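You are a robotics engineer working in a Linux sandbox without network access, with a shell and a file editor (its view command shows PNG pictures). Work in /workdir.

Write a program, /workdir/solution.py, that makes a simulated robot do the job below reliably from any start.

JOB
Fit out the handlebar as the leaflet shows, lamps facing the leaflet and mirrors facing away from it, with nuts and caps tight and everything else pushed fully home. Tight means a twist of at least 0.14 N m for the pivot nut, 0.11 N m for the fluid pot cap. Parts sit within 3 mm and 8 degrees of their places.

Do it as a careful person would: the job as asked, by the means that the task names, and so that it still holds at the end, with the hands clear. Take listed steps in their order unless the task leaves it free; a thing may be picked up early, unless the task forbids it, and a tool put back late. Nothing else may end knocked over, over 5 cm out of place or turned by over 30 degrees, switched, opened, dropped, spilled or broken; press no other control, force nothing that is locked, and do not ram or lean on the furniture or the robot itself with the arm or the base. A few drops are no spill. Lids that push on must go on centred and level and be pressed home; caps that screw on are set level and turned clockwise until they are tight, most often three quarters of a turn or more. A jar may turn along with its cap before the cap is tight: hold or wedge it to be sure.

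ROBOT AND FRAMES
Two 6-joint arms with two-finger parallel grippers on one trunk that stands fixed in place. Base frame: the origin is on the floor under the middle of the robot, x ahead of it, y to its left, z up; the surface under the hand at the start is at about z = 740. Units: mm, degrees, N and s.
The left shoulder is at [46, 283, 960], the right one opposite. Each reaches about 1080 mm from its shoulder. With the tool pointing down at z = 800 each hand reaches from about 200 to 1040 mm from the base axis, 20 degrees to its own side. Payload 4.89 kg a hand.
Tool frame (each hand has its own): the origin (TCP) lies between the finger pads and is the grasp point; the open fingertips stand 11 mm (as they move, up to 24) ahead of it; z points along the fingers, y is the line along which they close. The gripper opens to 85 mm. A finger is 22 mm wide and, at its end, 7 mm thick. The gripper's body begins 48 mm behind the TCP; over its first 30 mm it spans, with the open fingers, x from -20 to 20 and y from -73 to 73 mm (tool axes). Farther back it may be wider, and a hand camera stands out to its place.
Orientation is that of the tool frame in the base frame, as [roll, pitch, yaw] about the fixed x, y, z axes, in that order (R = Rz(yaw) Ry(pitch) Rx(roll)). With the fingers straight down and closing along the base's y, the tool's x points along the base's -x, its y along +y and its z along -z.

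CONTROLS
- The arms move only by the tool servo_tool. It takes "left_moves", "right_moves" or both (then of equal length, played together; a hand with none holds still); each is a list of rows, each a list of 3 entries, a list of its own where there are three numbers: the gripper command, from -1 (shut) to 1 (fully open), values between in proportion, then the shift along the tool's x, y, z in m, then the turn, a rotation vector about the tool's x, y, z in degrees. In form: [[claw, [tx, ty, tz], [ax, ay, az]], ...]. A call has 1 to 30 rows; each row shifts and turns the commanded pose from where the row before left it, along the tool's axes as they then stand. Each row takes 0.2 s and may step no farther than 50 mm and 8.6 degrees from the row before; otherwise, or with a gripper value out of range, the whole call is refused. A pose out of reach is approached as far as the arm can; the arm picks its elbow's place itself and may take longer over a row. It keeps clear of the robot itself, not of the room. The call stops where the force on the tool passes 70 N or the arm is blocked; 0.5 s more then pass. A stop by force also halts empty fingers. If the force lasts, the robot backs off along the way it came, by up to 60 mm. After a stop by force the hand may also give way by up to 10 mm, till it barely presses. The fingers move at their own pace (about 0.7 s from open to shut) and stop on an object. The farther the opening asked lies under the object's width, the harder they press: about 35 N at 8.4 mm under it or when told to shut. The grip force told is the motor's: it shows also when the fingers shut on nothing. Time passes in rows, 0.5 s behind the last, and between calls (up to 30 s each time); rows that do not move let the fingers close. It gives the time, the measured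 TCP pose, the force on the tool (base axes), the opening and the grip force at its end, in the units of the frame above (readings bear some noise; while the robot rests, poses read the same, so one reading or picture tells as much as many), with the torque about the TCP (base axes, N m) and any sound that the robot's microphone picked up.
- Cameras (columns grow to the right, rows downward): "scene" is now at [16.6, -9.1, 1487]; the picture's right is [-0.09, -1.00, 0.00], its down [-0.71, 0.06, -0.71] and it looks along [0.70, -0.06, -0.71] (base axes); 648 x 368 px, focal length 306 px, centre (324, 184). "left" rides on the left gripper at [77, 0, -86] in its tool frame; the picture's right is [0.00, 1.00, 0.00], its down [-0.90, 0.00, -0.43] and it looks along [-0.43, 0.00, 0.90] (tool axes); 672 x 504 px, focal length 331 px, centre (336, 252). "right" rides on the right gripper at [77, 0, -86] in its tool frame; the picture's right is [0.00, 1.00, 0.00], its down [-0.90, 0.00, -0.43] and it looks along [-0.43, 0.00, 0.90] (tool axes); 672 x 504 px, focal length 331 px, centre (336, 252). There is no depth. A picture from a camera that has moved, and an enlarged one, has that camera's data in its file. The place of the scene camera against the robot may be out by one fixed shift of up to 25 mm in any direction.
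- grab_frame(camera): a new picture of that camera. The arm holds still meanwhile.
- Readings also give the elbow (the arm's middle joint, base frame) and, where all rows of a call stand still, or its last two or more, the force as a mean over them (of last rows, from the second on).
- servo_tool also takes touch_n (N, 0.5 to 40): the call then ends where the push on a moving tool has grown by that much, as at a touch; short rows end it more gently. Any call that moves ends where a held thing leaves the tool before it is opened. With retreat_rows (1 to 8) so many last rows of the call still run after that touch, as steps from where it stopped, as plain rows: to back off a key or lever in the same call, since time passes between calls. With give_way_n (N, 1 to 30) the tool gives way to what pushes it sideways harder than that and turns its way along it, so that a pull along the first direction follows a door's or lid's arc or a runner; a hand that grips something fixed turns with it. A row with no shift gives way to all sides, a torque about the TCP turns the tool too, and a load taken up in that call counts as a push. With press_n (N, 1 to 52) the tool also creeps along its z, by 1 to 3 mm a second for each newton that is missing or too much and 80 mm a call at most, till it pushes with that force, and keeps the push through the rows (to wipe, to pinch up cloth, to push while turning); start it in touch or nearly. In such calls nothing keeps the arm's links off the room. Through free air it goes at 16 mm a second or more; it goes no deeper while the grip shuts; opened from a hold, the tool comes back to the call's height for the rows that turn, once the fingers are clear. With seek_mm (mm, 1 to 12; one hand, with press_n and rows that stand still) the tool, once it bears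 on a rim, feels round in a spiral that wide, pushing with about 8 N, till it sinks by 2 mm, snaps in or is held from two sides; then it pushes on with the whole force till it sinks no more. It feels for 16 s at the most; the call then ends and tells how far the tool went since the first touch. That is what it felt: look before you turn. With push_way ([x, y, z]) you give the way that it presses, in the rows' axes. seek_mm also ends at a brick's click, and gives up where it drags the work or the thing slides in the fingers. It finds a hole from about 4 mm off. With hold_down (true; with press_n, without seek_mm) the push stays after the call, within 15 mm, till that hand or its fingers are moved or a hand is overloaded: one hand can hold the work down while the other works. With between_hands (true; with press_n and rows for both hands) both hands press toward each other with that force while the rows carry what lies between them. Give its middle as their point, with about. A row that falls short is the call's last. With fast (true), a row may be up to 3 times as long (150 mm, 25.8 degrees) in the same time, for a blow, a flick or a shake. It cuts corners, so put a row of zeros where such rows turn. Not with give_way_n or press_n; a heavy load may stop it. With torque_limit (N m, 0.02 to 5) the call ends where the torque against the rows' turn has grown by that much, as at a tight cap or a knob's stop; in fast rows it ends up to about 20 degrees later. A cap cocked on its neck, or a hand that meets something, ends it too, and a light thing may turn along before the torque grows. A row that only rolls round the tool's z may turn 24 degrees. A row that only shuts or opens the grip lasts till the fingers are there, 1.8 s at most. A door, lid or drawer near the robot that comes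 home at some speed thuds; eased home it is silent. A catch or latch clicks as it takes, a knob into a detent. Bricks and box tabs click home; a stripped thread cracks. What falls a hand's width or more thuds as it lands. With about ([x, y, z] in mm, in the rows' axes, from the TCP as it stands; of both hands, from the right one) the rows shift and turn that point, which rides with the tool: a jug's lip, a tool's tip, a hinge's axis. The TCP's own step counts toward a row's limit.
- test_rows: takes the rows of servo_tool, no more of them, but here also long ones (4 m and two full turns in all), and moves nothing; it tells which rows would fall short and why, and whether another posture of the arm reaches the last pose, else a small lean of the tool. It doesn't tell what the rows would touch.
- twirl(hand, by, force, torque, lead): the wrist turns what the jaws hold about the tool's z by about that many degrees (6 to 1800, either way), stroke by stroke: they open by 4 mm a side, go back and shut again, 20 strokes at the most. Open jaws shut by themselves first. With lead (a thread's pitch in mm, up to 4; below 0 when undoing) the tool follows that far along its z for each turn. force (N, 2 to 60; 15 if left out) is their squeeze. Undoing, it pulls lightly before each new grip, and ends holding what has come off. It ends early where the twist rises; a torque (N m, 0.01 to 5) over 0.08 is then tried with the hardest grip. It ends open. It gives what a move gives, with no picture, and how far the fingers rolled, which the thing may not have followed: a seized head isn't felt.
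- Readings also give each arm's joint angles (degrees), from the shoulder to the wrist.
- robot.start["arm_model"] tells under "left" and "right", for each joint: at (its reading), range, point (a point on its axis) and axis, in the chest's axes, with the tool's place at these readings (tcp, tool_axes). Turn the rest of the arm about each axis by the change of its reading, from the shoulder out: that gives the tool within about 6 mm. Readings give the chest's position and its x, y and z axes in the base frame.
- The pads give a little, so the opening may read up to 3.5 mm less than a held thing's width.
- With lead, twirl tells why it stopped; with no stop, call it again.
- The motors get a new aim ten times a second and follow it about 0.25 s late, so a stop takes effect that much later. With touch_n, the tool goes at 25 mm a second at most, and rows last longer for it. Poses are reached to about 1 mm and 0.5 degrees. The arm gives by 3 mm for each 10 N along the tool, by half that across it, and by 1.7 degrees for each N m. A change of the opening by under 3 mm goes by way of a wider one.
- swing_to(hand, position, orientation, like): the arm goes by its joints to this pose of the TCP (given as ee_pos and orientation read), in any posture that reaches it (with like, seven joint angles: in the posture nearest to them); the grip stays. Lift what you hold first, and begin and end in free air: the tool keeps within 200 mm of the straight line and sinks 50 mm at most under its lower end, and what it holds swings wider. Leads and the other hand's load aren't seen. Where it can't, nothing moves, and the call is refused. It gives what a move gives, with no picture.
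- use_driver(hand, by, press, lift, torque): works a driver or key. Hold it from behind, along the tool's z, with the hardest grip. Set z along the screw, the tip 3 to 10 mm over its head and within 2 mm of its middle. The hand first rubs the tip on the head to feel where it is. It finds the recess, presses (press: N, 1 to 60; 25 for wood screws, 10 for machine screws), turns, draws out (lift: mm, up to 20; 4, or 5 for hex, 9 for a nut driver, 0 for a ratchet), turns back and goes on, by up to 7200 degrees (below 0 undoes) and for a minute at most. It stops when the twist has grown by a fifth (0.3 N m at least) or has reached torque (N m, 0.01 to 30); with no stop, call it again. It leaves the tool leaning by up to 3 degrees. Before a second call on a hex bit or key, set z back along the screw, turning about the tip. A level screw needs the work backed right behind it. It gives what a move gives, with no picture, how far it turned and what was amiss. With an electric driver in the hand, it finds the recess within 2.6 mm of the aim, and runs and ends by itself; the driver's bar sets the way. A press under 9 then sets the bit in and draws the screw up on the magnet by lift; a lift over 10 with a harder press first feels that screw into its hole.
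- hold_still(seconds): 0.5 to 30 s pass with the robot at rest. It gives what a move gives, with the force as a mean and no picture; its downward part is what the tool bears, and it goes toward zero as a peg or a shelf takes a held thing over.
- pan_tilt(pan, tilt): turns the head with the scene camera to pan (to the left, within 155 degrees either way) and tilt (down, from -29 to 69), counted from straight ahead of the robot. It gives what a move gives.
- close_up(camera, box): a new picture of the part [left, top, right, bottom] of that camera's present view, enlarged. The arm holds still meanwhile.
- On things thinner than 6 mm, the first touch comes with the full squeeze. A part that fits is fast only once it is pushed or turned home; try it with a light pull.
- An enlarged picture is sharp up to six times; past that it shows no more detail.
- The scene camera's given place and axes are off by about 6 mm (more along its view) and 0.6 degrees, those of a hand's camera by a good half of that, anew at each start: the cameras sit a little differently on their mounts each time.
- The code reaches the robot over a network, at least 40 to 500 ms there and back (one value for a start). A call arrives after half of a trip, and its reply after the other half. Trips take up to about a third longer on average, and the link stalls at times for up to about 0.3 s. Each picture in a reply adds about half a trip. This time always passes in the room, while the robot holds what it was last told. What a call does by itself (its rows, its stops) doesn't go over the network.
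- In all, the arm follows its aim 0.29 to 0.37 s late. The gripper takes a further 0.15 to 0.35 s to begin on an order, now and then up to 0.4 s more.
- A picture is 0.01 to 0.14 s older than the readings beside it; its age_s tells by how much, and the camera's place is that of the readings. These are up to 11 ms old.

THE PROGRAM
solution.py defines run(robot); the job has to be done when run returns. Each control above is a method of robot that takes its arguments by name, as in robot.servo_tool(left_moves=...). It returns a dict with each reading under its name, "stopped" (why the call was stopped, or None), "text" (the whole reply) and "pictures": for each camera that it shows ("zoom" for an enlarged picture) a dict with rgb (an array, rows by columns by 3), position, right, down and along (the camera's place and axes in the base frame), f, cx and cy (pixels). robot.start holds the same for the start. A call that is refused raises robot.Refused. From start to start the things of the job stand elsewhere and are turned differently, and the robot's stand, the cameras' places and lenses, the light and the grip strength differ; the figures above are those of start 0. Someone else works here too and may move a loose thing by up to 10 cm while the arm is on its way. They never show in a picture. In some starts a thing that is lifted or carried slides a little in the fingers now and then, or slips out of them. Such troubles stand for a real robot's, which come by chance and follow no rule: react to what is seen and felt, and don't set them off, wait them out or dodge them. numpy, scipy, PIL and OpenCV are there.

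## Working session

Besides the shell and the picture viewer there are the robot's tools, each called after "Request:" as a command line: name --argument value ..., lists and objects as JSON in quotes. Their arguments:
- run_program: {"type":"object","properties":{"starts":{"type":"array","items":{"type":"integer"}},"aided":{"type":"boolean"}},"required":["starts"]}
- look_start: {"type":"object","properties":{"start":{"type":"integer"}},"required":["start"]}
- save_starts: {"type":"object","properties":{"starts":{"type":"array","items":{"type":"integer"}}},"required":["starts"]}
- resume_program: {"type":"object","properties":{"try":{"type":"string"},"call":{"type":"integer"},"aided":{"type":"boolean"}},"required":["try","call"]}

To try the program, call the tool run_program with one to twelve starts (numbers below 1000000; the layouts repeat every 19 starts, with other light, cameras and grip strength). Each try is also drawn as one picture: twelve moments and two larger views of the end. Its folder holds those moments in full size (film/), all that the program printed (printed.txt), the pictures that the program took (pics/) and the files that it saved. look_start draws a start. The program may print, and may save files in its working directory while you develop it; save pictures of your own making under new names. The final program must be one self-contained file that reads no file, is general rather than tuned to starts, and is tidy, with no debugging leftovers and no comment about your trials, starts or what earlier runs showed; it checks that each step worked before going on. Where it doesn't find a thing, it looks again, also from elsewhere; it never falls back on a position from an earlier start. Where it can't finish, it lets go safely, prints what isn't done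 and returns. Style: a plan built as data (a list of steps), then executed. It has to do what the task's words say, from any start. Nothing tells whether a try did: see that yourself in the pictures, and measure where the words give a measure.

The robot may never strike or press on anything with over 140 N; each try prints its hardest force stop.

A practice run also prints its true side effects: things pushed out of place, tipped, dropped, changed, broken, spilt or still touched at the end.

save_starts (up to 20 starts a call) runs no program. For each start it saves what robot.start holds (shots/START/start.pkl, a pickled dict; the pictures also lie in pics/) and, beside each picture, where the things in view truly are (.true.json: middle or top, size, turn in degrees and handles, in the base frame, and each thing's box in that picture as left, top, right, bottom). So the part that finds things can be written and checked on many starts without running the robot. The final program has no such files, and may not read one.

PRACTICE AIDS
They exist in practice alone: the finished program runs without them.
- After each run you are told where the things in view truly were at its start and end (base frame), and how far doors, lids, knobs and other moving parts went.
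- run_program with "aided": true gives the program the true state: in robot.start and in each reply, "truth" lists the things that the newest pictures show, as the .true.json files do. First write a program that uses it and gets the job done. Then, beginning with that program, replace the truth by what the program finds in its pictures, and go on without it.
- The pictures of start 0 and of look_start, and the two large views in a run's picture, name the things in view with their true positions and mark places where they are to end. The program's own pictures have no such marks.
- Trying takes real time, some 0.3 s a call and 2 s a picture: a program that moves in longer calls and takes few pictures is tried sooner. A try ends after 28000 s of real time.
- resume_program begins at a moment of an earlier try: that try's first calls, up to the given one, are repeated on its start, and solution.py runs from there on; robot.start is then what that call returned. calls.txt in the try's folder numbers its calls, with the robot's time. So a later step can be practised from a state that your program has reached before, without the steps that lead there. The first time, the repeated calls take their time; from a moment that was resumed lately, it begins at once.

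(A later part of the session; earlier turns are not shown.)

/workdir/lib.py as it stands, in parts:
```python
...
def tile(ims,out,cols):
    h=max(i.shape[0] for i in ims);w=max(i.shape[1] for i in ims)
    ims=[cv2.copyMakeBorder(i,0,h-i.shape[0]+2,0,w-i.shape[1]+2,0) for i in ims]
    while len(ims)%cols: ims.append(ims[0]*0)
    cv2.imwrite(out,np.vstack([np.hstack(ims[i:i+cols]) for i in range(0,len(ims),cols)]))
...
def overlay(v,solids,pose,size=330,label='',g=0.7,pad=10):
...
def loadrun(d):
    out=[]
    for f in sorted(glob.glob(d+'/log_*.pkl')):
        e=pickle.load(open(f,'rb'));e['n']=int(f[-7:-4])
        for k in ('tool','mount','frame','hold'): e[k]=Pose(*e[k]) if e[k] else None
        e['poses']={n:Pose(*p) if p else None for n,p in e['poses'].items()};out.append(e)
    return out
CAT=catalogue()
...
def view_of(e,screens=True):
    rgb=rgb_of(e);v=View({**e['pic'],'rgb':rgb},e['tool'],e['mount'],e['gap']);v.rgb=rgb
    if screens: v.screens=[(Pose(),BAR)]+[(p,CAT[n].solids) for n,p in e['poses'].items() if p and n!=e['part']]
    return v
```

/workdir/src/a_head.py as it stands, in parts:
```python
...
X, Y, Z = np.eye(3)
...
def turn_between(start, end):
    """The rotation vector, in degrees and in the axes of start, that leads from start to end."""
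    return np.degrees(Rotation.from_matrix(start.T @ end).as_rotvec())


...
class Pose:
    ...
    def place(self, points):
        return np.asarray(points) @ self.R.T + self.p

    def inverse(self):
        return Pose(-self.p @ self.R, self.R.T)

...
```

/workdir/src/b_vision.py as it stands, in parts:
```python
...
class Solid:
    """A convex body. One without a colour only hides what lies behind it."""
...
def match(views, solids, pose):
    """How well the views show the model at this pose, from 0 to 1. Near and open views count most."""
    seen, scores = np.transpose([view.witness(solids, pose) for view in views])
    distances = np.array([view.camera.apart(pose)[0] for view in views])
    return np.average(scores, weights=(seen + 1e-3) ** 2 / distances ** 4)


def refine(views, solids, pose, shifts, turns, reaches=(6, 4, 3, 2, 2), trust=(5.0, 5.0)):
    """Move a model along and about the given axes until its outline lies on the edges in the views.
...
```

```bash
cd /workdir && cat runs/016_start27/printed.txt | cut -c1-200
```

```text
  80 RIGHT SWITCH POD real 161
 105    #16 sight true [565.0, -202.0, 766.0] -10.0 90 minus est [0.2, 0.1, 0.2]
 105    sighted [-173.8, -161.1, -78.0] [0.0, 0.0, -10.1] grasp cost 0.0 tilt 0 twist -79
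 112    #17 pick_up true [565.0, -202.0, 766.0] -10.0 90 minus est [-0.3, -0.4, 0.2]
 115    picked gap 46.5
 119    #18 check_hold true [737.0, -366.0, 843.0] 0.0 90 minus est [0.1, -0.9, 0.2]
 125    feel [-0.7, -33.1, -0.2] F [5, 1, 0] gap 46.5 S
 135    heard snap
 135    seek [-0.0, 0.5, -0.3] F [0, -2, 0] gap 46.5 S
 137    press [0.1, 0.5, -0.3] F [-3, -20, 1] gap 46.5 
 142    #19 let_go true [739.0, -206.0, 844.0] 0.0 90 minus est 
 146 LEFT SWITCH POD real 257
 151    #20 sight true [638.0, 8.0, 764.0] 179.0 90 minus est [-0.1, 0.1, -0.8]
 151    sighted [-99.9, 48.0, -78.0] [0.0, 0.0, -0.6] grasp cost 0.0 tilt 0 twist 90
 157    #21 pick_up true [636.0, 8.0, 764.0] 179.0 90 minus est [-0.5, 0.1, -0.8]
 160    picked gap 48.1
 164    #22 check_hold true [736.0, 286.0, 841.0] 180.0 90 minus est [-0.2, 0.2, -0.8]
 173    heard snap
 173    feel [0.3, -0.1, -0.0] F [0, -2, 1] gap 48.1 S
 174    press [0.3, -0.3, -0.0] F [-3, 21, 1] gap 48.1 
 179    #23 let_go true [738.0, 126.0, 842.0] 180.0 90 minus est 
 179 LEFT GRIP real 314
 183    #24 sight true [579.0, 258.0, 764.0] 180.0 90 minus est [-0.1, 0.2, -0.4]
 183    sighted [-160.9, 297.8, -76.0] [0.0, 0.0, 0.0] grasp cost 0.0 tilt 0 twist 89
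 188    #25 pick_up true [581.0, 258.0, 764.0] -180.0 90 minus est [0.5, 0.3, -0.4]
 191    picked gap 31.6
 195    #26 check_hold true [741.0, 327.0, 842.0] -180.0 90 minus est [0.2, 0.5, -0.2]
 201    feel [-0.2, -0.3, 0.2] F [0, 1, 0] gap 31.6 S
 203    press [-0.1, -0.4, 0.1] F [-1, 19, 0] gap 31.6 
 208    #27 let_go true [740.0, 200.0, 839.0] 180.0 90 minus est 
 212 RIGHT GRIP real 370
 216    #28 sight true [579.0, -338.0, 764.0] 0.0 90 minus est [-0.5, 0.1, 0.3]
 216    sighted [-162.0, -297.3, -76.0] [0.0, 0.0, 0.0] grasp cost 0.0 tilt 0 twist -90
 222    #29 pick_up true [580.0, -338.0, 764.0] 0.0 90 minus est [-0.1, 0.1, 0.3]
 225    picked gap 31.6
 229    #30 check_hold true [740.0, -405.0, 841.0] 0.0 91 minus est [-0.3, 0.5, 0.5]
 235    feel [-0.5, -0.2, 0.2] F [-5, -5, -1] gap 31.6 
 236    press [-0.5, -0.0, 0.3] F [-7, -17, 1] gap 31.6 
 242    #31 let_go true [740.0, -280.0, 839.0] 0.0 90 minus est 
 242 RIGHT WEIGHT real 420
 245    #32 sight true [580.0, -456.0, 764.0] 0.0 93 minus est [-0.3, 0.4, 0.3]
 245    sighted [-161.4, -409.6, -76.0] [0.0, 0.0, 0.4] grasp cost 0.0 tilt 0 twist -90
 252    #33 pick_up true [581.0, -457.0, 764.0] -1.0 93 minus est [-0.3, -0.6, 0.3]
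 255    picked gap 31.8
 258    #34 check_hold true [741.0, -365.0, 840.0] -1.0 93 minus est [0.2, -0.0, 0.4]
 260    feel [0.5, -12.3, 0.8] F [0, -1, 0] gap 31.8 S
 265    heard snap
 265    seek [-1.2, 0.8, -0.1] F [0, -3, 0] gap 31.8 S
 266    press [-1.1, 0.9, -0.2] F [-1, -19, 0] gap 31.8 
 271    #35 let_go true [740.0, -344.0, 840.0] 0.0 90 minus est 
 275 LEFT WEIGHT real 474
 279    #36 sight true [580.0, 376.0, 764.0] -180.0 93 minus est [-0.2, -0.4, -0.4]
 279    sighted [-159.7, 410.6, -76.0] [0.0, 0.0, -0.6] grasp cost 0.0 tilt 0 twist 90
 285    #37 pick_up true [580.0, 376.0, 764.0] 180.0 92 minus est [0.4, -0.6, -0.4]
 288    picked gap 31.5
 292    #38 check_hold true [741.0, 283.0, 839.0] -180.0 92 minus est [0.2, 0.1, -0.3]
 294    heard snap
 294    feel [0.2, 0.2, 0.2] F [0, 1, 0] gap 31.5 S
 295    press [0.2, 0.2, 0.2] F [-1, 17, 2] gap 31.5 
 300    #39 let_go true [740.0, 264.0, 840.0] 180.0 90 minus est 
 300 LEFT LEVER real 514
 304    #40 sight true [660.0, 148.0, 755.0] 90.0 180 minus est [-0.3, 0.6, -0.4]
 304    sighted [-84.5, 113.4, -91.0] [0.0, 0.0, -0.6] grasp cost 0.0 tilt 0 twist 90
 310    #41 pick_up true [661.0, 148.0, 755.0] 91.0 180 minus est [-0.2, 2.1, -0.6]
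 313    picked gap 20.6
 316    #42 check_hold true [800.0, 162.0, 869.0] 91.0 180 minus est [-0.3, 1.6, -0.8]
 318    feel [1.2, -1.3, 19.2] F [0, 1, -1] gap 20.6 S
 321    seek [0.6, -1.5, -0.1] F [0, 0, 1] gap 20.6 S
 323    press [0.6, -1.5, -0.1] F [-4, 2, 18] gap 20.6 
 329    #43 let_go true [801.0, 160.0, 835.0] 90.0 174 minus est 
 333 RIGHT LEVER real 558
 338    #44 sight true [651.0, -228.0, 755.0] -94.0 0 minus est [-0.6, 0.2, 0.3]
 338    sighted [-88.5, -114.4, -91.0] [0.0, 0.0, -3.5] grasp cost 0.0 tilt 0 twist -86
 345    #45 pick_up true [651.0, -228.0, 755.0] -94.0 0 minus est [1.3, -0.6, 0.2]
 347    picked gap 20.7
 351    #46 check_hold true [802.0, -242.0, 870.0] -90.0 0 minus est [1.2, -0.4, -0.2]
 353    feel [-0.4, 0.0, 0.1] F [0, 0, 1] gap 20.7 S
 355    press [-0.4, 0.0, 0.1] F [-4, -2, 16] gap 20.7 
 361    #47 let_go true [802.0, -240.0, 835.0] -90.0 6 minus est 
 361 RIGHT NUT real 595
 365    #48 sight true [651.0, -52.0, 750.0] -90.0 0 minus est [-0.4, 0.3, 0.1]
 365    sighted [-88.6, -11.7, -100.0] [0.0, 0.0, -74.7] grasp cost 0.0 tilt 0 twist -15
 371    #49 pick_up true [651.0, -52.0, 750.0] -90.0 0 minus est [-0.3, 0.1, 0.1]
 374    picked gap 20.1
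 378    #50 check_hold true [797.0, -165.0, 871.0] -15.0 0 minus est [0.4, -0.2, 0.3]
 380    feel [0.2, 1.6, 8.2] F [-1, 0, 0] gap 20.1 S
 386    seek [-0.3, 0.4, 5.8] F [1, 2, 0] gap 20.1 S
 527    twirl (np.float64(2060.0), False) [54.6, -128.5, 37.4] [-16.0, 177.6, 1.0] 31.0
 563    STOP the twist at the wrist rose to the torque asked for [55.6, -128.1, 37.0] [7.8, -179.3, 0.3] 31.4
 563    twirl (np.float64(105.0), True) [55.6, -128.1, 37.0] [7.8, -179.3, 0.3] 31.4
 565    #51 let_go true [544.0, 88.0, 750.0] -63.0 0 minus est 
 569 LEFT NUT real 884
 574    #52 sight true [544.0, 88.0, 750.0] -63.0 0 minus est [0.7, 0.5, -0.5]
 574    sighted [-196.2, 127.8, -100.0] [0.0, 0.0, 0.4] grasp cost 0.0 tilt 0 twist 89
 580    #53 pick_up true [544.0, 88.0, 750.0] -64.0 0 minus est [-0.1, 0.3, -0.5]
 583    picked gap 20.2
 586    #54 check_hold true [798.0, 86.0, 873.0] -64.0 0 minus est [0.2, 0.7, -0.7]
 588    feel [-0.0, -0.7, 5.8] F [1, 0, 0] gap 20.2 S
 593    seek [0.2, -0.9, 5.6] F [1, -1, 1] gap 20.2 S
 734    twirl (np.float64(2060.0), False) [56.7, 128.2, 38.2] [178.6, 15.3, -0.5] 31.1
 787    STOP the twist at the wrist rose to the torque asked for [56.1, 127.9, 38.2] [-31.1, 177.2, -0.1] 31.2
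 787    twirl (np.float64(124.0), True) [56.1, 127.9, 38.2] [-31.1, 177.2, -0.1] 31.2
 789    #55 let_go true [796.0, 88.0, 856.0] -85.0 0 minus est 
 789 KEY real 1150
 794    sighted [-160.0, 0.5, -94.0] [0.0, 0.0, 0.0] grasp cost 0.0 tilt 0 twist 89
 802    picked gap 8.1
 808    heard snap
 808    feel [0.3, 0.3, 1.7] F [1, 0, -5] gap 8.1 S
 809    press [0.4, 0.2, 0.0] F [-7, 3, 15] gap 8.1 
 814 LEFT CAP real 1183
 818    #60 sight true [554.0, 22.0, 747.0] -87.0 0 minus est [0.4, 0.4, -0.2]
 818    sighted [-186.3, 61.6, -100.0] [0.0, 0.0, -2.3] grasp cost 0.0 tilt 0 twist 92
 824    #61 pick_up true [554.0, 22.0, 747.0] -87.0 0 minus est [0.0, 0.5, -0.2]
 827    picked gap 30.6
 830    #62 check_hold true [741.0, 39.0, 892.0] -85.0 0 minus est [0.1, 0.1, 0.1]
 832    feel [0.3, 0.0, 4.5] F [-3, 1, 1] gap 30.6 S
 850    seek [0.1, -0.2, 3.4] F [6, -3, 7] gap 30.6 
 921    twirl (np.float64(950.0), False) [0.6, 80.0, 55.2] [-169.7, -58.6, 0.8] 45.2
 947    STOP the twist at the wrist rose to the torque asked for [0.2, 80.2, 54.4] [-75.7, -162.3, -0.7] 45.5
 947    twirl (np.float64(135.0), True) [0.2, 80.2, 54.4] [-75.7, -162.3, -0.7] 45.5
 949    #63 let_go true [642.0, -102.0, 747.0] -70.0 0 minus est 
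 953 RIGHT CAP real 1365
 959    #64 sight true [642.0, -102.0, 747.0] -70.0 0 minus est [-0.2, 0.3, 0.4]
 959    sighted [-98.0, -61.4, -100.0] [0.0, 0.0, -1.5] grasp cost 0.0 tilt 0 twist -88
 965    #65 pick_up true [644.0, -102.0, 747.0] -70.0 0 minus est [0.1, -0.2, 0.4]
 968    picked gap 30.8
 971    #66 check_hold true [742.0, -118.0, 889.0] -69.0 0 minus est [0.0, 0.3, -0.1]
 972    feel [1.3, 1.8, 6.6] F [-2, 0, -1] gap 30.8 S
 979    seek [-0.3, 0.8, 4.6] F [0, 0, 0] gap 30.3 S
1042    twirl (np.float64(950.0), False) [-0.1, -79.9, 55.1] [169.0, 61.3, -1.9] 45.3
1069    STOP the twist at the wrist rose to the torque asked for [0.4, -80.4, 55.2] [-56.3, -170.6, 0.6] 45.9
1069    twirl (np.float64(129.0), True) [0.4, -80.4, 55.2] [-56.3, -170.6, 0.6] 45.9
1071    #67 let_go true [740.0, -120.0, 875.0] -66.0 0 minus est 
1071 DISPLAY real 1511
1077    sighted [-83.1, -337.3, -94.0] [0.0, 0.0, -0.0] grasp cost 0.0 tilt 0 twist -89
1086    picked gap 49.9
1092    feel [0.1, 0.8, 9.1] F [0, -1, -1] gap 49.9 S
1095    heard snap
1095    seek [0.0, 0.6, 0.0] F [-1, -1, 1] gap 49.9 S
1096    press [0.0, 0.6, 0.0] F [-2, -2, 17] gap 49.9 
1103 RIGHT INDICATOR real 1557
1108    #72 sight true [659.0, -468.0, 770.0] -90.0 0 minus est [0.0, 0.5, 0.2]
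1108    sighted [-83.9, -427.8, -94.0] [0.0, 0.0, 0.2] grasp cost 0.0 tilt 0 twist -90
1114    #73 pick_up true [660.0, -468.0, 770.0] -90.0 1 minus est [0.3, 0.2, 0.2]
1116    picked gap 24.2
1121    #74 check_hold true [801.0, -112.0, 872.0] -91.0 1 minus est [-0.4, -0.0, -0.4]
1122    feel [3.4, 0.1, 11.8] F [0, 0, 2] gap 24.2 S
1128    heard snap
1128    seek [-0.3, -0.6, -0.1] F [0, 1, 1] gap 24.2 S
1129    press [-0.2, -0.7, -0.1] F [-3, 0, 17] gap 24.2 
1135    #75 let_go true [799.0, -112.0, 850.0] -90.0 0 minus est 
1139 LEFT INDICATOR real 1610
1143    #76 sight true [659.0, 388.0, 770.0] -90.0 0 minus est [0.1, 0.1, -0.4]
1143    sighted [-82.2, 427.8, -94.0] [0.0, 0.0, 0.2] grasp cost 0.0 tilt 0 twist 89
1149    #77 pick_up true [658.0, 388.0, 770.0] -90.0 1 minus est [-0.2, 0.3, -0.4]
1152    picked gap 24.3
1156    #78 check_hold true [801.0, 34.0, 870.0] -90.0 1 minus est [0.3, 0.7, -0.4]
1158    feel [0.5, 0.1, 10.4] F [-2, 1, 3] gap 24.3 S
1161    heard snap
1161    seek [-0.2, -0.5, 0.0] F [0, 0, 1] gap 24.3 S
1162    press [-0.1, -0.5, 0.0] F [-3, 1, 18] gap 24.3 
1168    #79 let_go true [799.0, 32.0, 850.0] -90.0 0 minus est 
1168 HEADLAMP real 1653
1172    sighted [-81.6, 338.1, -94.0] [0.0, 0.0, 0.2] grasp cost 0.0 tilt 0 twist 89
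1180    picked gap 38.4
1186    feel [-0.1, -0.4, 12.3] F [0, -1, -1] gap 38.4 S
1189    heard snap
1189    seek [0.2, 0.2, -0.2] F [0, 1, 2] gap 38.4 S
1191    press [0.2, 0.2, -0.2] F [-5, 2, 16] gap 38.4 
1197 LEFT MIRROR real 1697
1202    #84 sight true [846.0, 340.0, 836.0] -90.0 0 minus est [-0.2, 0.0, -0.1]
1202    sighted [105.2, 380.1, -94.0] [0.0, 0.0, 0.5] grasp cost 0.0 tilt 40 twist 0
1208    #85 pick_up true [846.0, 339.0, 836.0] -90.0 0 minus est [-0.9, -0.7, -0.1]
1211    picked gap 18.2
1214    #86 check_hold true [742.0, 88.0, 966.0] -90.0 1 minus est [-0.4, -0.3, -0.2]
1216    feel [0.6, 0.4, 12.2] F [-1, 0, -1] gap 18.2 S
1220    heard snap
1220    seek [0.0, -0.2, 0.1] F [1, 1, 1] gap 18.2 S
1221    press [0.2, -0.2, 0.1] F [-1, 2, 17] gap 18.2 
1227    #87 let_go true [741.0, 88.0, 945.0] -90.0 0 minus est 
1232 RIGHT MIRROR real 1751
1237    #88 sight true [846.0, -420.0, 836.0] -90.0 0 minus est [-1.5, -0.3, 0.5]
1237    sighted [103.7, -380.7, -94.0] [0.0, 0.0, 1.4] grasp cost 0.0 tilt 40 twist -1
1243    #89 pick_up true [846.0, -420.0, 836.0] -89.0 0 minus est [-0.9, 0.4, 0.5]
1246    picked gap 17.9
1249    #90 check_hold true [741.0, -168.0, 967.0] -90.0 0 minus est [-0.4, -0.4, 0.6]
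1251    feel [-0.2, -0.4, 12.2] F [-1, 1, -1] gap 17.9 S
1254    heard snap
1254    seek [-0.3, 0.2, 0.2] F [0, -2, 0] gap 17.9 S
1255    press [-0.2, 0.2, 0.2] F [-1, -1, 18] gap 17.9 
1262    #91 let_go true [741.0, -168.0, 945.0] -90.0 0 minus est 
The handlebar is fitted out.
```

```bash
cd /workdir && cat > solution.py <<'E'
def run(robot):
    print(robot.start["text"])
    print(robot.hold_still(seconds=1)["text"])
E
ls runs/016_start31 | head; head -50 runs/016_start29/printed.txt | cut -c1-200 | tail -25
```

```text
calls.txt
film
film.png
log_001.pkl
log_002.pkl
log_003.pkl
log_004.pkl
log_005.pkl
log_006.pkl
log_007.pkl
 202    sighted [-160.9, 297.7, -76.0] [0.0, 0.0, -0.1] grasp cost 0.0 tilt 0 twist 90
 209    #25 pick_up true [579.0, 258.0, 764.0] -180.0 90 minus est [0.3, 0.3, -0.7]
 212    picked gap 31.8
 216    #26 check_hold true [740.0, 326.0, 839.0] -180.0 90 minus est [0.2, 0.5, -0.6]
 223    feel [-0.3, 0.1, -0.2] F [0, 3, 0] gap 31.8 
 224    press [-0.2, 0.1, -0.1] F [-2, 18, 1] gap 31.8 
 230    #27 let_go true [740.0, 200.0, 839.0] 180.0 90 minus est 
 234 RIGHT GRIP real 406
 238    #28 sight true [579.0, -338.0, 764.0] 0.0 90 minus est [-0.1, -0.1, -0.4]
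 238    sighted [-160.5, -298.2, -76.0] [0.0, 0.0, 0.1] grasp cost 0.0 tilt 0 twist -90
 244    #29 pick_up true [579.0, -338.0, 764.0] 0.0 90 minus est [0.3, -0.3, -0.4]
 247    picked gap 31.6
 251    #30 check_hold true [737.0, -406.0, 842.0] 0.0 90 minus est [-0.3, -0.3, -0.6]
 253    feel [-1.0, -118.4, 1.6] F [1, -1, -1] gap 31.6 S
 263    seek [0.2, -37.9, -0.6] F [0, 0, 0] gap 31.6 
 266    feel [0.1, -0.0, -0.6] F [0, -1, 0] gap 31.6 S
 268    press [0.4, 0.2, -0.7] F [-1, -19, 1] gap 31.6 
 273    #31 let_go true [740.0, -280.0, 839.0] 0.0 90 minus est 
 273 RIGHT WEIGHT real 475
 277    #32 sight true [580.0, -456.0, 764.0] 0.0 93 minus est [0.2, 0.8, -0.4]
 277    sighted [-159.2, -411.0, -76.0] [0.0, 0.0, -0.1] grasp cost 0.0 tilt 0 twist -89
 284    #33 pick_up true [579.0, -457.0, 764.0] 1.0 93 minus est [-0.1, -0.4, -0.4]
 288    picked gap 31.6
 291    #34 check_hold true [741.0, -364.0, 841.0] 1.0 93 minus est [0.6, 0.0, -0.6]
 294    heard snap
```

Request:
resume_program --try "016_start31" --call 58

```text
start 31: the program ran to its end; ended at 183 s after 1 calls; force stops 0; side effects: none; picture: runs/017_start31/film.png
truly, at the start (base frame, mm): ribbed grip middle [579.0, 258.0, 764.0], turned 180.0 degrees; brake lever middle [659.0, 146.0, 755.0], turned 89.0 degrees; ribbed grip middle [579.0, -338.0, 764.0], turned 0.0 degrees; brake lever middle [648.0, -226.0, 755.0], turned -97.0 degrees; bar-end weight middle [580.0, 376.0, 764.0], turned -180.0 degrees; yellow-button switch pod middle [556.0, 141.0, 764.0], turned 167.0 degrees; bar-end weight middle [580.0, -456.0, 764.0], turned 0.0 degrees; red-button switch pod middle [571.0, -196.0, 766.0], turned 0.0 degrees; handlebar mirror middle [846.0, 340.0, 836.0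], turned -90.0 degrees; pivot nut middle [715.0, 91.0, 750.0], turned -103.0 degrees; fluid pot cap middle [584.0, 34.0, 747.0], turned -98.0 degrees; indicator lamp middle [659.0, 388.0, 770.0], turned -90.0 degrees; handlebar mirror middle [846.0, -420.0, 836.0], turned -90.0 degrees; pivot nut middle [537.0, -121.0, 750.0], turned -85.0 degrees; fluid pot cap middle [593.0, -106.0, 747.0], turned -78.0 degrees; indicator lamp middle [659.0, -468.0, 770.0], turned -90.0 degrees
truly, at the end (base frame, mm): ribbed grip middle [579.0, 258.0, 764.0], turned 180.0 degrees; brake lever middle [659.0, 146.0, 755.0], turned 89.0 degrees; ribbed grip middle [579.0, -338.0, 764.0], turned 0.0 degrees; brake lever middle [648.0, -226.0, 755.0], turned -97.0 degrees; bar-end weight middle [580.0, 376.0, 764.0], turned -180.0 degrees; yellow-button switch pod middle [556.0, 141.0, 764.0], turned 167.0 degrees; bar-end weight middle [580.0, -456.0, 764.0], turned 0.0 degrees; red-button switch pod middle [739.0, -206.0, 844.0], turned 0.0 degrees; handlebar mirror middle [846.0, 340.0, 836.0], turned -90.0 degrees; pivot nut middle [715.0, 91.0, 750.0], turned -103.0 degrees; fluid pot cap middle [584.0, 34.0, 747.0], turned -98.0 degrees; indicator lamp middle [659.0, 388.0, 770.0], turned -90.0 degrees; handlebar mirror middle [846.0, -420.0, 836.0], turned -90.0 degrees; pivot nut middle [537.0, -121.0, 750.0], turned -85.0 degrees; fluid pot cap middle [593.0, -106.0, 747.0], turned -78.0 degrees; indicator lamp middle [659.0, -468.0, 770.0], turned -90.0 degrees
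time: 181.2
left_ee_pos: [522.2, 438.0, 1099.2]
left_orientation: [-179.9, 0.2, 89.7]
left_force: [-1.3, -0.1, 0.3]
left_mean force: [-0.11, 0.05, 0.09]
left_moment: [0.06, -0.02, 0.03]
left_finger_gap: 85.0
left_finger_force: 0.1
left_joint angles: [-19.2, -6.3, 0.0, 102.3, 95.8, 89.8, -109.5]
left_elbow: [18.1, 396.7, 1380.5]
right_ee_pos: [522.6, -525.2, 1099.5]
right_orientation: [-179.8, 0.4, -90.1]
right_force: [-0.8, 0.4, 0.1]
right_mean force: [-0.4, -0.23, -0.11]
right_moment: [-0.01, -0.02, -0.01]
right_finger_gap: 85.0
right_finger_force: 0.0
right_joint angles: [-29.5, -4.8, 0.0, 100.9, 96.2, 89.6, -119.4]
right_elbow: [35.0, -395.9, 1382.3]
right joints allow a turn about the tool's z of: [290.0, -50.0]
chest position: [-0.1, 0.1, 959.9]
chest axes: [[1.0, 0.0, 0.0], [0.0, 1.0, 0.0], [0.0, 0.0, 1.0]]
head pan, tilt: [-5.8, 45.1]
time: 182.9
left_ee_pos: [522.2, 438.0, 1099.2]
left_orientation: [-179.9, 0.2, 89.7]
left_force: [0.9, 0.2, 0.0]
left_mean force: [0.01, -0.31, 0.03]
left_moment: [0.01, 0.0, -0.01]
left_finger_gap: 85.0
left_finger_force: 0.0
left_joint angles: [-19.2, -6.3, 0.0, 102.3, 95.8, 89.8, -109.5]
left_elbow: [18.1, 396.7, 1380.5]
right_ee_pos: [522.6, -525.2, 1099.5]
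right_orientation: [-179.8, 0.4, -90.1]
right_force: [0.8, 0.2, 1.2]
right_mean force: [0.03, -0.13, -0.09]
right_moment: [-0.03, 0.0, -0.04]
right_finger_gap: 85.0
right_finger_force: 0.0
right_joint angles: [-29.5, -4.8, 0.0, 100.9, 96.2, 89.6, -119.4]
right_elbow: [35.0, -395.9, 1382.3]
chest position: [-0.1, 0.1, 959.9]
chest axes: [[1.0, 0.0, 0.0], [0.0, 1.0, 0.0], [0.0, 0.0, 1.0]]
head pan, tilt: [-5.8, 45.1]
```

```bash
cd /workdir && cat > t_hold.py <<'E'
from lib import *
import sys
def inhand(v,part,hold,reaches=(6,4,3,2,2),trust=(4,4)):
    x,y,z=v.tool.R.T
    P=refine([v],part.solids,v.tool@hold,[x,z],[y],reaches,trust)
    return v.tool.inverse()@P
ims=[]
for d in sys.argv[1:]:
    L=loadrun(d)
    for a,b in zip(L,L[1:]):
        if a['tag']=='pick_up' and b['tag']=='check_hold':
            part=CAT[a['part']];va,vb=view_of(a),view_of(b)
            ha=inhand(va,part,a['hold']);hb=inhand(vb,part,a['hold'])
            dd=lambda h:((h.place(part.middle)-a['hold'].place(part.middle))[[0,2]].round(1).tolist(),round(turn_between(np.eye(3),h.R@a['hold'].R.T)[1],1))
            print(d[-2:],a['n'],'%-17s'%a['part'],dd(ha),dd(hb),'match %.2f %.2f  %.2f %.2f'%(match([va],part.solids,va.tool@a['hold']),match([va],part.solids,va.tool@ha),match([vb],part.solids,vb.tool@a['hold']),match([vb],part.solids,vb.tool@hb)))
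            if d==sys.argv[1] or d[-2:]=='31': ims.append(overlay(vb,part.solids,vb.tool@hb,300,a['part'],pad=25))
tile(ims,'pics/hold.png',5)
E
timeout 500 python3 t_hold.py runs/016_start27 runs/016_start20 runs/016_start31 runs/016_start29
```

```text
27 17 right switch pod  ([-0.2, 0.5], np.float64(1.0)) ([-0.4, 0.8], np.float64(1.0)) match 0.82 0.90  0.79 0.84
27 21 left switch pod   ([-0.1, 0.1], np.float64(-1.0)) ([0.0, 0.0], np.float64(-1.1)) match 0.85 0.90  0.84 0.87
27 25 left grip         ([0.0, -0.1], np.float64(0.5)) ([-0.0, 0.0], np.float64(0.4)) match 0.96 0.96  0.96 0.96
27 29 right grip        ([-0.3, 2.1], np.float64(-2.0)) ([-0.2, -2.3], np.float64(1.8)) match 0.68 0.73  0.74 0.79
27 33 right weight      ([0.5, 1.9], np.float64(-6.4)) ([0.4, 2.1], np.float64(-5.2)) match 0.24 0.92  0.15 0.83
27 37 left weight       ([-0.0, 1.8], np.float64(-4.9)) ([-0.4, 2.1], np.float64(-4.4)) match 0.47 0.96  0.47 0.90
27 41 left lever        ([-0.9, -0.3], np.float64(2.1)) ([-1.0, 0.5], np.float64(1.3)) match 0.66 0.73  0.60 0.64
27 45 right lever       ([-5.2, -6.1], np.float64(9.1)) ([-2.9, -10.6], np.float64(10.5)) match 0.25 0.52  0.21 0.37
27 49 right nut         ([0.0, -0.3], np.float64(-1.2)) ([0.1, -0.4], np.float64(-1.1)) match 0.95 0.94  0.88 0.87
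27 53 left nut          ([0.1, -0.0], np.float64(-0.7)) ([0.2, -0.3], np.float64(-0.9)) match 0.96 0.96  0.96 0.97
27 57 key               ([-0.9, 1.2], np.float64(0.1)) ([-1.0, 1.5], np.float64(0.1)) match 0.60 0.60  0.51 0.52
27 61 left cap          ([0.2, -0.1], np.float64(-0.2)) ([-0.3, 0.8], np.float64(0.3)) match 0.99 0.99  0.74 0.74
27 65 right cap         ([0.2, -0.3], np.float64(-0.3)) ([-0.4, 0.8], np.float64(0.0)) match 0.82 0.83  0.58 0.59
27 69 display           ([0.4, -0.1], np.float64(-0.4)) ([0.2, -0.1], np.float64(-0.9)) match 0.75 0.78  0.73 0.74
27 73 right indicator   ([-1.5, 1.4], np.float64(0.9)) ([-1.5, 1.4], np.float64(0.5)) match 0.76 0.86  0.61 0.72
27 77 left indicator    ([-0.1, 0.6], np.float64(0.6)) ([-0.2, 0.6], np.float64(-0.6)) match 0.80 0.86  0.71 0.72
27 81 headlamp          ([-0.3, 0.3], np.float64(0.4)) ([-0.1, 0.9], np.float64(0.4)) match 0.77 0.77  0.71 0.74
27 85 left mirror       ([0.5, -0.5], np.float64(-0.3)) ([-0.2, 0.1], np.float64(0.4)) match 0.50 0.50  0.51 0.52
27 89 right mirror      ([1.1, -1.4], np.float64(-0.8)) ([1.6, -1.8], np.float64(-0.9)) match 0.47 0.48  0.46 0.50
20 22 right switch pod  ([1.1, -2.4], np.float64(-0.4)) ([-1.2, 1.0], np.float64(1.3)) match 0.49 0.55  0.45 0.51
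20 26 left switch pod   ([-0.1, -0.0], np.float64(-0.9)) ([-0.0, -0.1], np.float64(-1.2)) match 0.91 0.93  0.88 0.92
20 30 left grip         ([0.2, -0.5], np.float64(0.6)) ([0.1, -0.2], np.float64(0.4)) match 0.94 0.93  0.96 0.96
20 34 right grip        ([0.0, -0.2], np.float64(0.2)) ([-0.1, 0.0], np.float64(-0.0)) match 0.85 0.86  0.91 0.91
20 38 right weight      ([0.3, 1.5], np.float64(-4.5)) ([-0.5, 2.4], np.float64(-2.7)) match 0.38 0.89  0.32 0.71
20 42 left weight       ([-0.3, 1.7], np.float64(-4.9)) ([-0.8, 2.0], np.float64(-4.8)) match 0.52 0.94  0.53 0.90
20 46 left lever        ([0.2, 3.5], np.float64(-3.0)) ([-0.7, 4.3], np.float64(-3.2)) match 0.68 0.68  0.57 0.61
20 50 right lever       ([-2.6, -5.0], np.float64(5.3)) ([-3.1, -3.0], np.float64(4.3)) match 0.57 0.82  0.54 0.77
20 54 right nut         ([-0.1, 0.2], np.float64(-1.2)) ([0.4, -0.6], np.float64(-0.9)) match 0.91 0.94  0.86 0.86
20 58 left nut          ([-0.1, -0.3], np.float64(-1.1)) ([0.1, -0.6], np.float64(-1.0)) match 0.85 0.93  0.87 0.93
20 62 key               ([-1.2, 1.4], np.float64(0.3)) ([-1.2, 1.4], np.float64(0.3)) match 0.57 0.58  0.52 0.54
20 66 left cap          ([-0.4, -0.0], np.float64(-0.7)) ([-0.8, 0.6], np.float64(0.1)) match 0.86 0.92  0.76 0.79
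20 70 right cap         ([0.4, -0.7], np.float64(-0.1)) ([0.1, -0.3], np.float64(0.5)) match 0.83 0.82  0.64 0.65
20 74 display           ([0.2, 0.3], np.float64(-0.1)) ([0.1, 0.1], np.float64(-0.8)) match 0.75 0.78  0.75 0.74
20 78 right indicator   ([-0.5, 0.7], np.float64(0.2)) ([-0.4, 0.4], np.float64(0.3)) match 0.79 0.78  0.75 0.74
20 82 left indicator    ([-1.0, 0.9], np.float64(1.0)) ([-1.1, 0.9], np.float64(0.9)) match 0.81 0.80  0.63 0.71
20 86 headlamp          ([-0.0, -0.1], np.float64(0.2)) ([0.1, -0.4], np.float64(0.2)) match 0.72 0.69  0.65 0.65
20 90 left mirror       ([2.2, -2.2], np.float64(-1.3)) ([3.2, -3.5], np.float64(-1.8)) match 0.59 0.60  0.58 0.58
20 94 right mirror      ([2.4, -2.5], np.float64(-1.4)) ([7.0, -8.1], np.float64(-3.6)) match 0.52 0.53  0.51 0.50
31 21 right switch pod  ([-1.8, 1.7], np.float64(2.4)) ([-0.3, 3.6], np.float64(0.3)) match 0.37 0.46  0.24 0.56
29 17 right switch pod  ([-0.4, 0.7], np.float64(1.0)) ([-0.4, 0.5], np.float64(0.9)) match 0.62 0.68  0.63 0.65
29 21 left switch pod   ([0.3, -0.2], np.float64(-1.1)) ([0.4, -0.2], np.float64(-1.3)) match 0.86 0.95  0.83 0.93
29 25 left grip         ([-0.3, -0.4], np.float64(0.5)) ([-0.4, -0.2], np.float64(0.3)) match 0.92 0.94  0.92 0.95
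29 29 right grip        ([-0.1, -0.5], np.float64(0.5)) ([-0.2, -0.1], np.float64(0.2)) match 0.88 0.88  0.97 0.97
29 33 right weight      ([0.2, 1.9], np.float64(-5.9)) ([-0.6, 3.1], np.float64(-2.9)) match 0.34 0.90  0.29 0.69
29 37 left weight       ([0.1, 1.4], np.float64(-6.2)) ([-0.3, 1.1], np.float64(-6.4)) match 0.49 0.93  0.50 0.90
29 46 left lever        ([-2.8, -5.8], np.float64(6.1)) ([-2.4, -5.3], np.float64(5.3)) match 0.48 0.71  0.46 0.71
```

View /workdir/pics/hold.png

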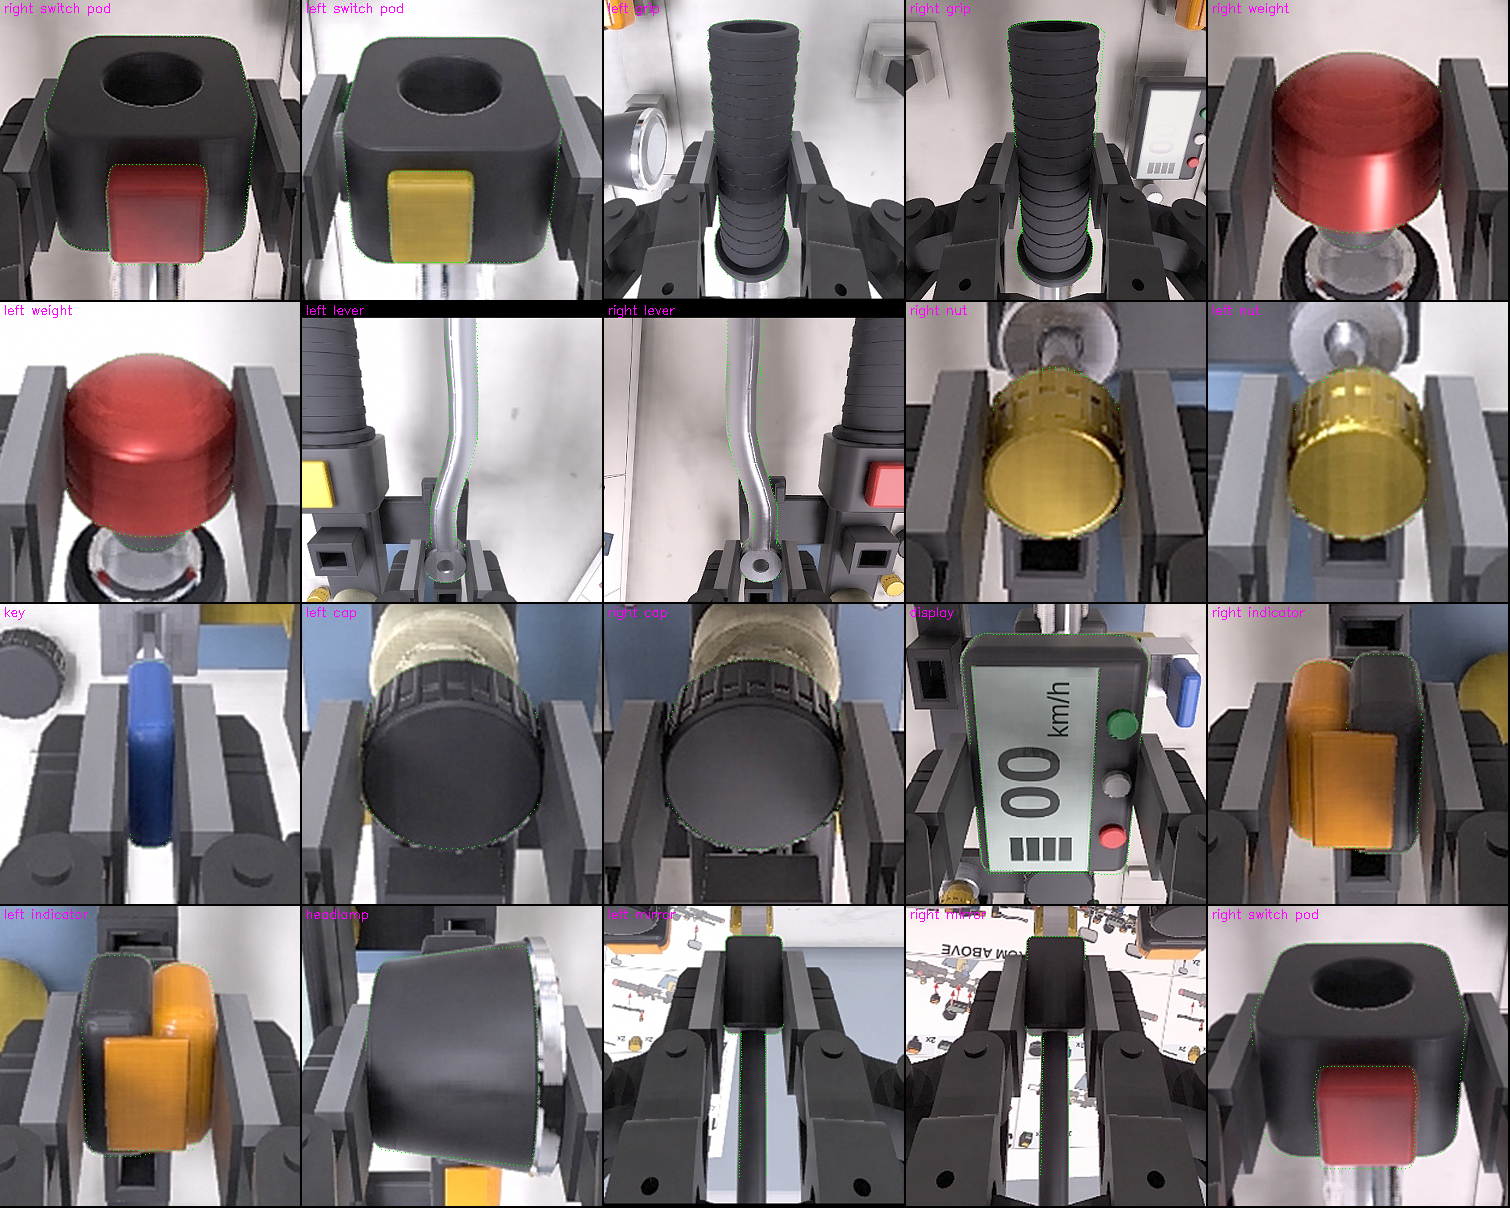

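```bash
cd /workdir && cat > t_hold.py <<'E'
from lib import *
import sys
np.set_printoptions(legacy='1.25') if np.__version__>='2' else None
def slide(va,vb,part,hold):
    S=part.solids
    seen=va.tool.inverse()@refine([va],S,va.tool@hold,np.eye(3),np.eye(3),(4,3,2),(2,2))
    x,y,z=vb.tool.R.T
    start=vb.tool@seen
    g=[refine([vb],S,start-d*Z,[4*Z,x],[y],(4,3,2,2),(0.5,1.0)) for d in (0,4,8,12)]
    sc=[match([vb],S,p) for p in g];k=int(np.argmax(np.array(sc)-0.02*np.arange(4)))
    best=vb.tool.inverse()@g[k]
    return best@seen.inverse()@hold,match([va],S,va.tool@seen),match([vb],S,start),sc[k],k
for d in sys.argv[1:]:
    L=loadrun(d)
    for a,b in zip(L,L[1:]):
        if a['tag']=='pick_up' and b['tag']=='check_hold':
            part=CAT[a['part']];va,vb=view_of(a),view_of(b)
            out=[]
            for fake in (0,6):
              vb.mount=Pose(b['mount'].p,b['mount'].R)
              h0=a['hold']
              if fake:   # pretend the part was believed higher: same first view geometry, camera shifted
                  vb.mount=Pose(b['mount'].p+fake*(Z@vb.tool.R)*-1,b['mount'].R);vb.fingers=[Solid(s.points-fake*(Z@vb.tool.R)) for s in vb.fingers]
              h,m0,m1,m2,k=slide(va,vb,part,h0)
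              dp=(h@h0.inverse());out.append('%s %5.1f m %.2f %.2f %.2f k%d'%((dp.p)[[0,2]].round(1).tolist(),turn_between(np.eye(3),dp.R)[1],m0,m1,m2,k))
            print(d[-2:],a['n'],'%-17s'%a['part'],' | '.join(out))
E
timeout 550 python3 t_hold.py runs/016_start27 runs/016_start20 runs/016_start31 runs/016_start29
```

```text
27 17 right switch pod  [-0.0, 0.1]  -0.0 m 0.93 0.86 0.86 k0 | [0.0, 6.0]   0.0 m 0.93 0.15 0.86 k1
27 21 left switch pod   [0.1, -0.1]  -0.1 m 0.96 0.93 0.93 k0 | [0.1, 5.9]  -0.1 m 0.96 0.14 0.93 k1
27 25 left grip         [-0.0, 0.1]  -0.1 m 0.96 0.96 0.97 k0 | [-0.1, 5.8]   0.2 m 0.96 0.17 0.94 k0
27 29 right grip        [-0.0, 0.0]   0.0 m 0.89 0.95 0.95 k0 | [-0.0, 5.8]   0.2 m 0.89 0.15 0.93 k0
27 33 right weight      [0.0, 0.3]  -0.4 m 0.66 0.74 0.74 k0 | [0.2, 6.2]  -0.5 m 0.66 0.04 0.74 k1
27 37 left weight       [-0.0, 0.2]  -0.4 m 0.82 0.81 0.83 k0 | [0.1, 6.1]  -0.5 m 0.82 0.10 0.85 k1
27 41 left lever        [-0.0, 0.1]   0.0 m 0.80 0.75 0.75 k0 | [0.1, 5.9]  -0.0 m 0.80 0.42 0.74 k1
27 45 right lever       [-1.4, -0.9]   3.3 m 0.76 0.55 0.63 k0 | [-0.2, -0.7]   1.0 m 0.76 0.63 0.69 k0
27 49 right nut         [0.0, -0.0]  -0.1 m 0.95 0.90 0.88 k0 | [0.2, 5.7]  -0.2 m 0.95 0.07 0.88 k1
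27 53 left nut          [0.0, -0.1]  -0.1 m 0.95 0.95 0.97 k0 | [0.2, 5.6]  -0.2 m 0.95 0.15 0.97 k1
27 57 key               [-0.1, 0.3]   0.1 m 0.60 0.52 0.52 k0 | [0.2, 5.8]  -0.2 m 0.60 0.07 0.52 k1
27 61 left cap          [-0.3, 0.5]   0.2 m 0.99 0.74 0.74 k0 | [-0.2, 6.3]   0.3 m 0.99 0.21 0.74 k1
27 65 right cap         [-0.1, 0.1]   0.1 m 0.81 0.61 0.61 k0 | [-0.2, 6.4]   0.1 m 0.81 0.28 0.61 k2
27 69 display           [0.0, -0.0]  -0.6 m 0.77 0.72 0.72 k0 | [0.0, 5.9]  -0.5 m 0.77 0.10 0.72 k0
27 73 right indicator   [-0.2, 0.1]   0.1 m 0.85 0.70 0.70 k0 | [0.1, 5.9]  -0.0 m 0.85 0.19 0.70 k1
27 77 left indicator    [-0.4, 0.3]   0.3 m 0.91 0.74 0.75 k0 | [-0.1, 6.0]   0.1 m 0.91 0.18 0.74 k1
27 81 headlamp          [0.4, 0.4]  -0.2 m 0.80 0.73 0.76 k0 | [0.2, 6.5]  -0.2 m 0.80 0.29 0.76 k2
27 85 left mirror       [0.1, -0.1]  -0.2 m 0.57 0.57 0.57 k0 | [4.1, 4.3]  -0.3 m 0.57 0.37 0.57 k1
27 89 right mirror      [0.4, -0.2]  -0.5 m 0.51 0.50 0.51 k0 | [5.0, 5.3]  -0.5 m 0.51 0.36 0.51 k2
20 22 right switch pod  [-0.1, 0.1]   0.1 m 0.95 0.87 0.87 k0 | [-0.1, 6.1]   0.1 m 0.95 0.15 0.87 k1
20 26 left switch pod   [0.1, -0.1]  -0.2 m 0.93 0.91 0.91 k0 | [0.1, 5.9]  -0.2 m 0.93 0.16 0.91 k1
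20 30 left grip         [-0.1, 0.2]  -0.2 m 0.94 0.94 0.95 k0 | [-0.1, 6.0]   0.0 m 0.94 0.16 0.94 k0
20 34 right grip        [-0.0, 0.2]  -0.1 m 0.89 0.95 0.96 k0 | [-0.1, 5.9]   0.1 m 0.89 0.17 0.94 k0
20 38 right weight      [-0.1, 0.2]  -0.3 m 0.71 0.70 0.72 k0 | [0.0, 6.1]  -0.4 m 0.71 0.03 0.71 k1
20 42 left weight       [-0.1, 0.2]  -0.6 m 0.75 0.74 0.84 k0 | [0.0, 6.0]  -0.7 m 0.75 0.09 0.85 k1
20 46 left lever        [-0.2, -0.0]  -0.3 m 0.65 0.59 0.60 k0 | [-0.1, 5.8]  -0.3 m 0.65 0.45 0.60 k1
20 50 right lever       [-0.4, 0.5]  -0.2 m 0.82 0.68 0.72 k0 | [-0.3, 6.2]  -0.3 m 0.82 0.51 0.71 k1
20 54 right nut         [0.0, -0.3]  -0.1 m 0.96 0.87 0.87 k0 | [0.2, 5.5]  -0.2 m 0.96 0.04 0.86 k1
20 58 left nut          [0.1, -0.2]  -0.1 m 0.91 0.92 0.92 k0 | [0.2, 5.7]  -0.2 m 0.91 0.16 0.92 k1
20 62 key               [-0.1, 0.2]   0.1 m 0.58 0.53 0.53 k0 | [0.2, 5.8]  -0.1 m 0.58 0.06 0.53 k1
20 66 left cap          [-0.3, 0.4]   0.2 m 0.93 0.79 0.80 k0 | [-0.2, 6.3]   0.3 m 0.93 0.19 0.80 k1
20 70 right cap         [-0.1, 0.1]   0.1 m 0.84 0.68 0.68 k0 | [0.1, 5.8]   0.0 m 0.84 0.20 0.67 k1
20 74 display           [-0.1, -0.1]  -0.4 m 0.82 0.82 0.80 k0 | [-0.1, 5.8]  -0.3 m 0.82 0.05 0.80 k0
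20 78 right indicator   [-0.2, 0.0]   0.1 m 0.86 0.78 0.78 k0 | [0.0, 5.9]  -0.0 m 0.86 0.24 0.77 k1
20 82 left indicator    [-0.3, 0.1]   0.2 m 0.84 0.74 0.74 k0 | [-0.1, 6.0]   0.1 m 0.84 0.09 0.73 k1
20 86 headlamp          [-0.1, -0.0]   0.1 m 0.73 0.66 0.67 k0 | [-0.0, 5.7]   0.0 m 0.73 0.26 0.67 k1
20 90 left mirror       [0.1, -0.2]  -0.2 m 0.60 0.58 0.57 k0 | [4.1, 4.2]  -0.4 m 0.60 0.37 0.57 k1
20 94 right mirror      [0.1, 0.0]  -0.1 m 0.53 0.53 0.53 k0 | [5.8, 6.1]  -0.6 m 0.53 0.34 0.48 k2
31 21 right switch pod  [0.1, 4.1]  -0.3 m 0.91 0.17 0.81 k0 | [0.1, 10.2]  -0.3 m 0.91 0.12 0.82 k2
29 17 right switch pod  [-0.0, -0.0]   0.0 m 0.86 0.84 0.84 k0 | [0.0, 5.9]   0.0 m 0.86 0.15 0.84 k1
29 21 left switch pod   [0.1, -0.1]  -0.1 m 0.97 0.94 0.94 k0 | [0.1, 5.9]  -0.2 m 0.97 0.14 0.94 k1
29 25 left grip         [-0.0, 0.1]  -0.2 m 0.95 0.95 0.96 k0 | [-0.0, 6.0]   0.0 m 0.95 0.26 0.95 k0
29 29 right grip        [-0.0, 0.2]  -0.2 m 0.88 0.96 0.97 k0 | [-0.1, 5.9]   0.1 m 0.88 0.19 0.95 k0
29 33 right weight      [-0.1, 0.3]  -0.3 m 0.64 0.68 0.69 k0 | [0.0, 6.1]  -0.4 m 0.64 0.06 0.70 k1
29 37 left weight       [-0.1, -0.5]  -0.4 m 0.69 0.46 0.66 k0 | [0.0, 5.4]  -0.5 m 0.69 0.06 0.68 k1
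29 46 left lever        [-0.1, 0.1]  -0.0 m 0.73 0.75 0.76 k0 | [0.5, 3.2]  -1.8 m 0.73 0.42 0.74 k0
```

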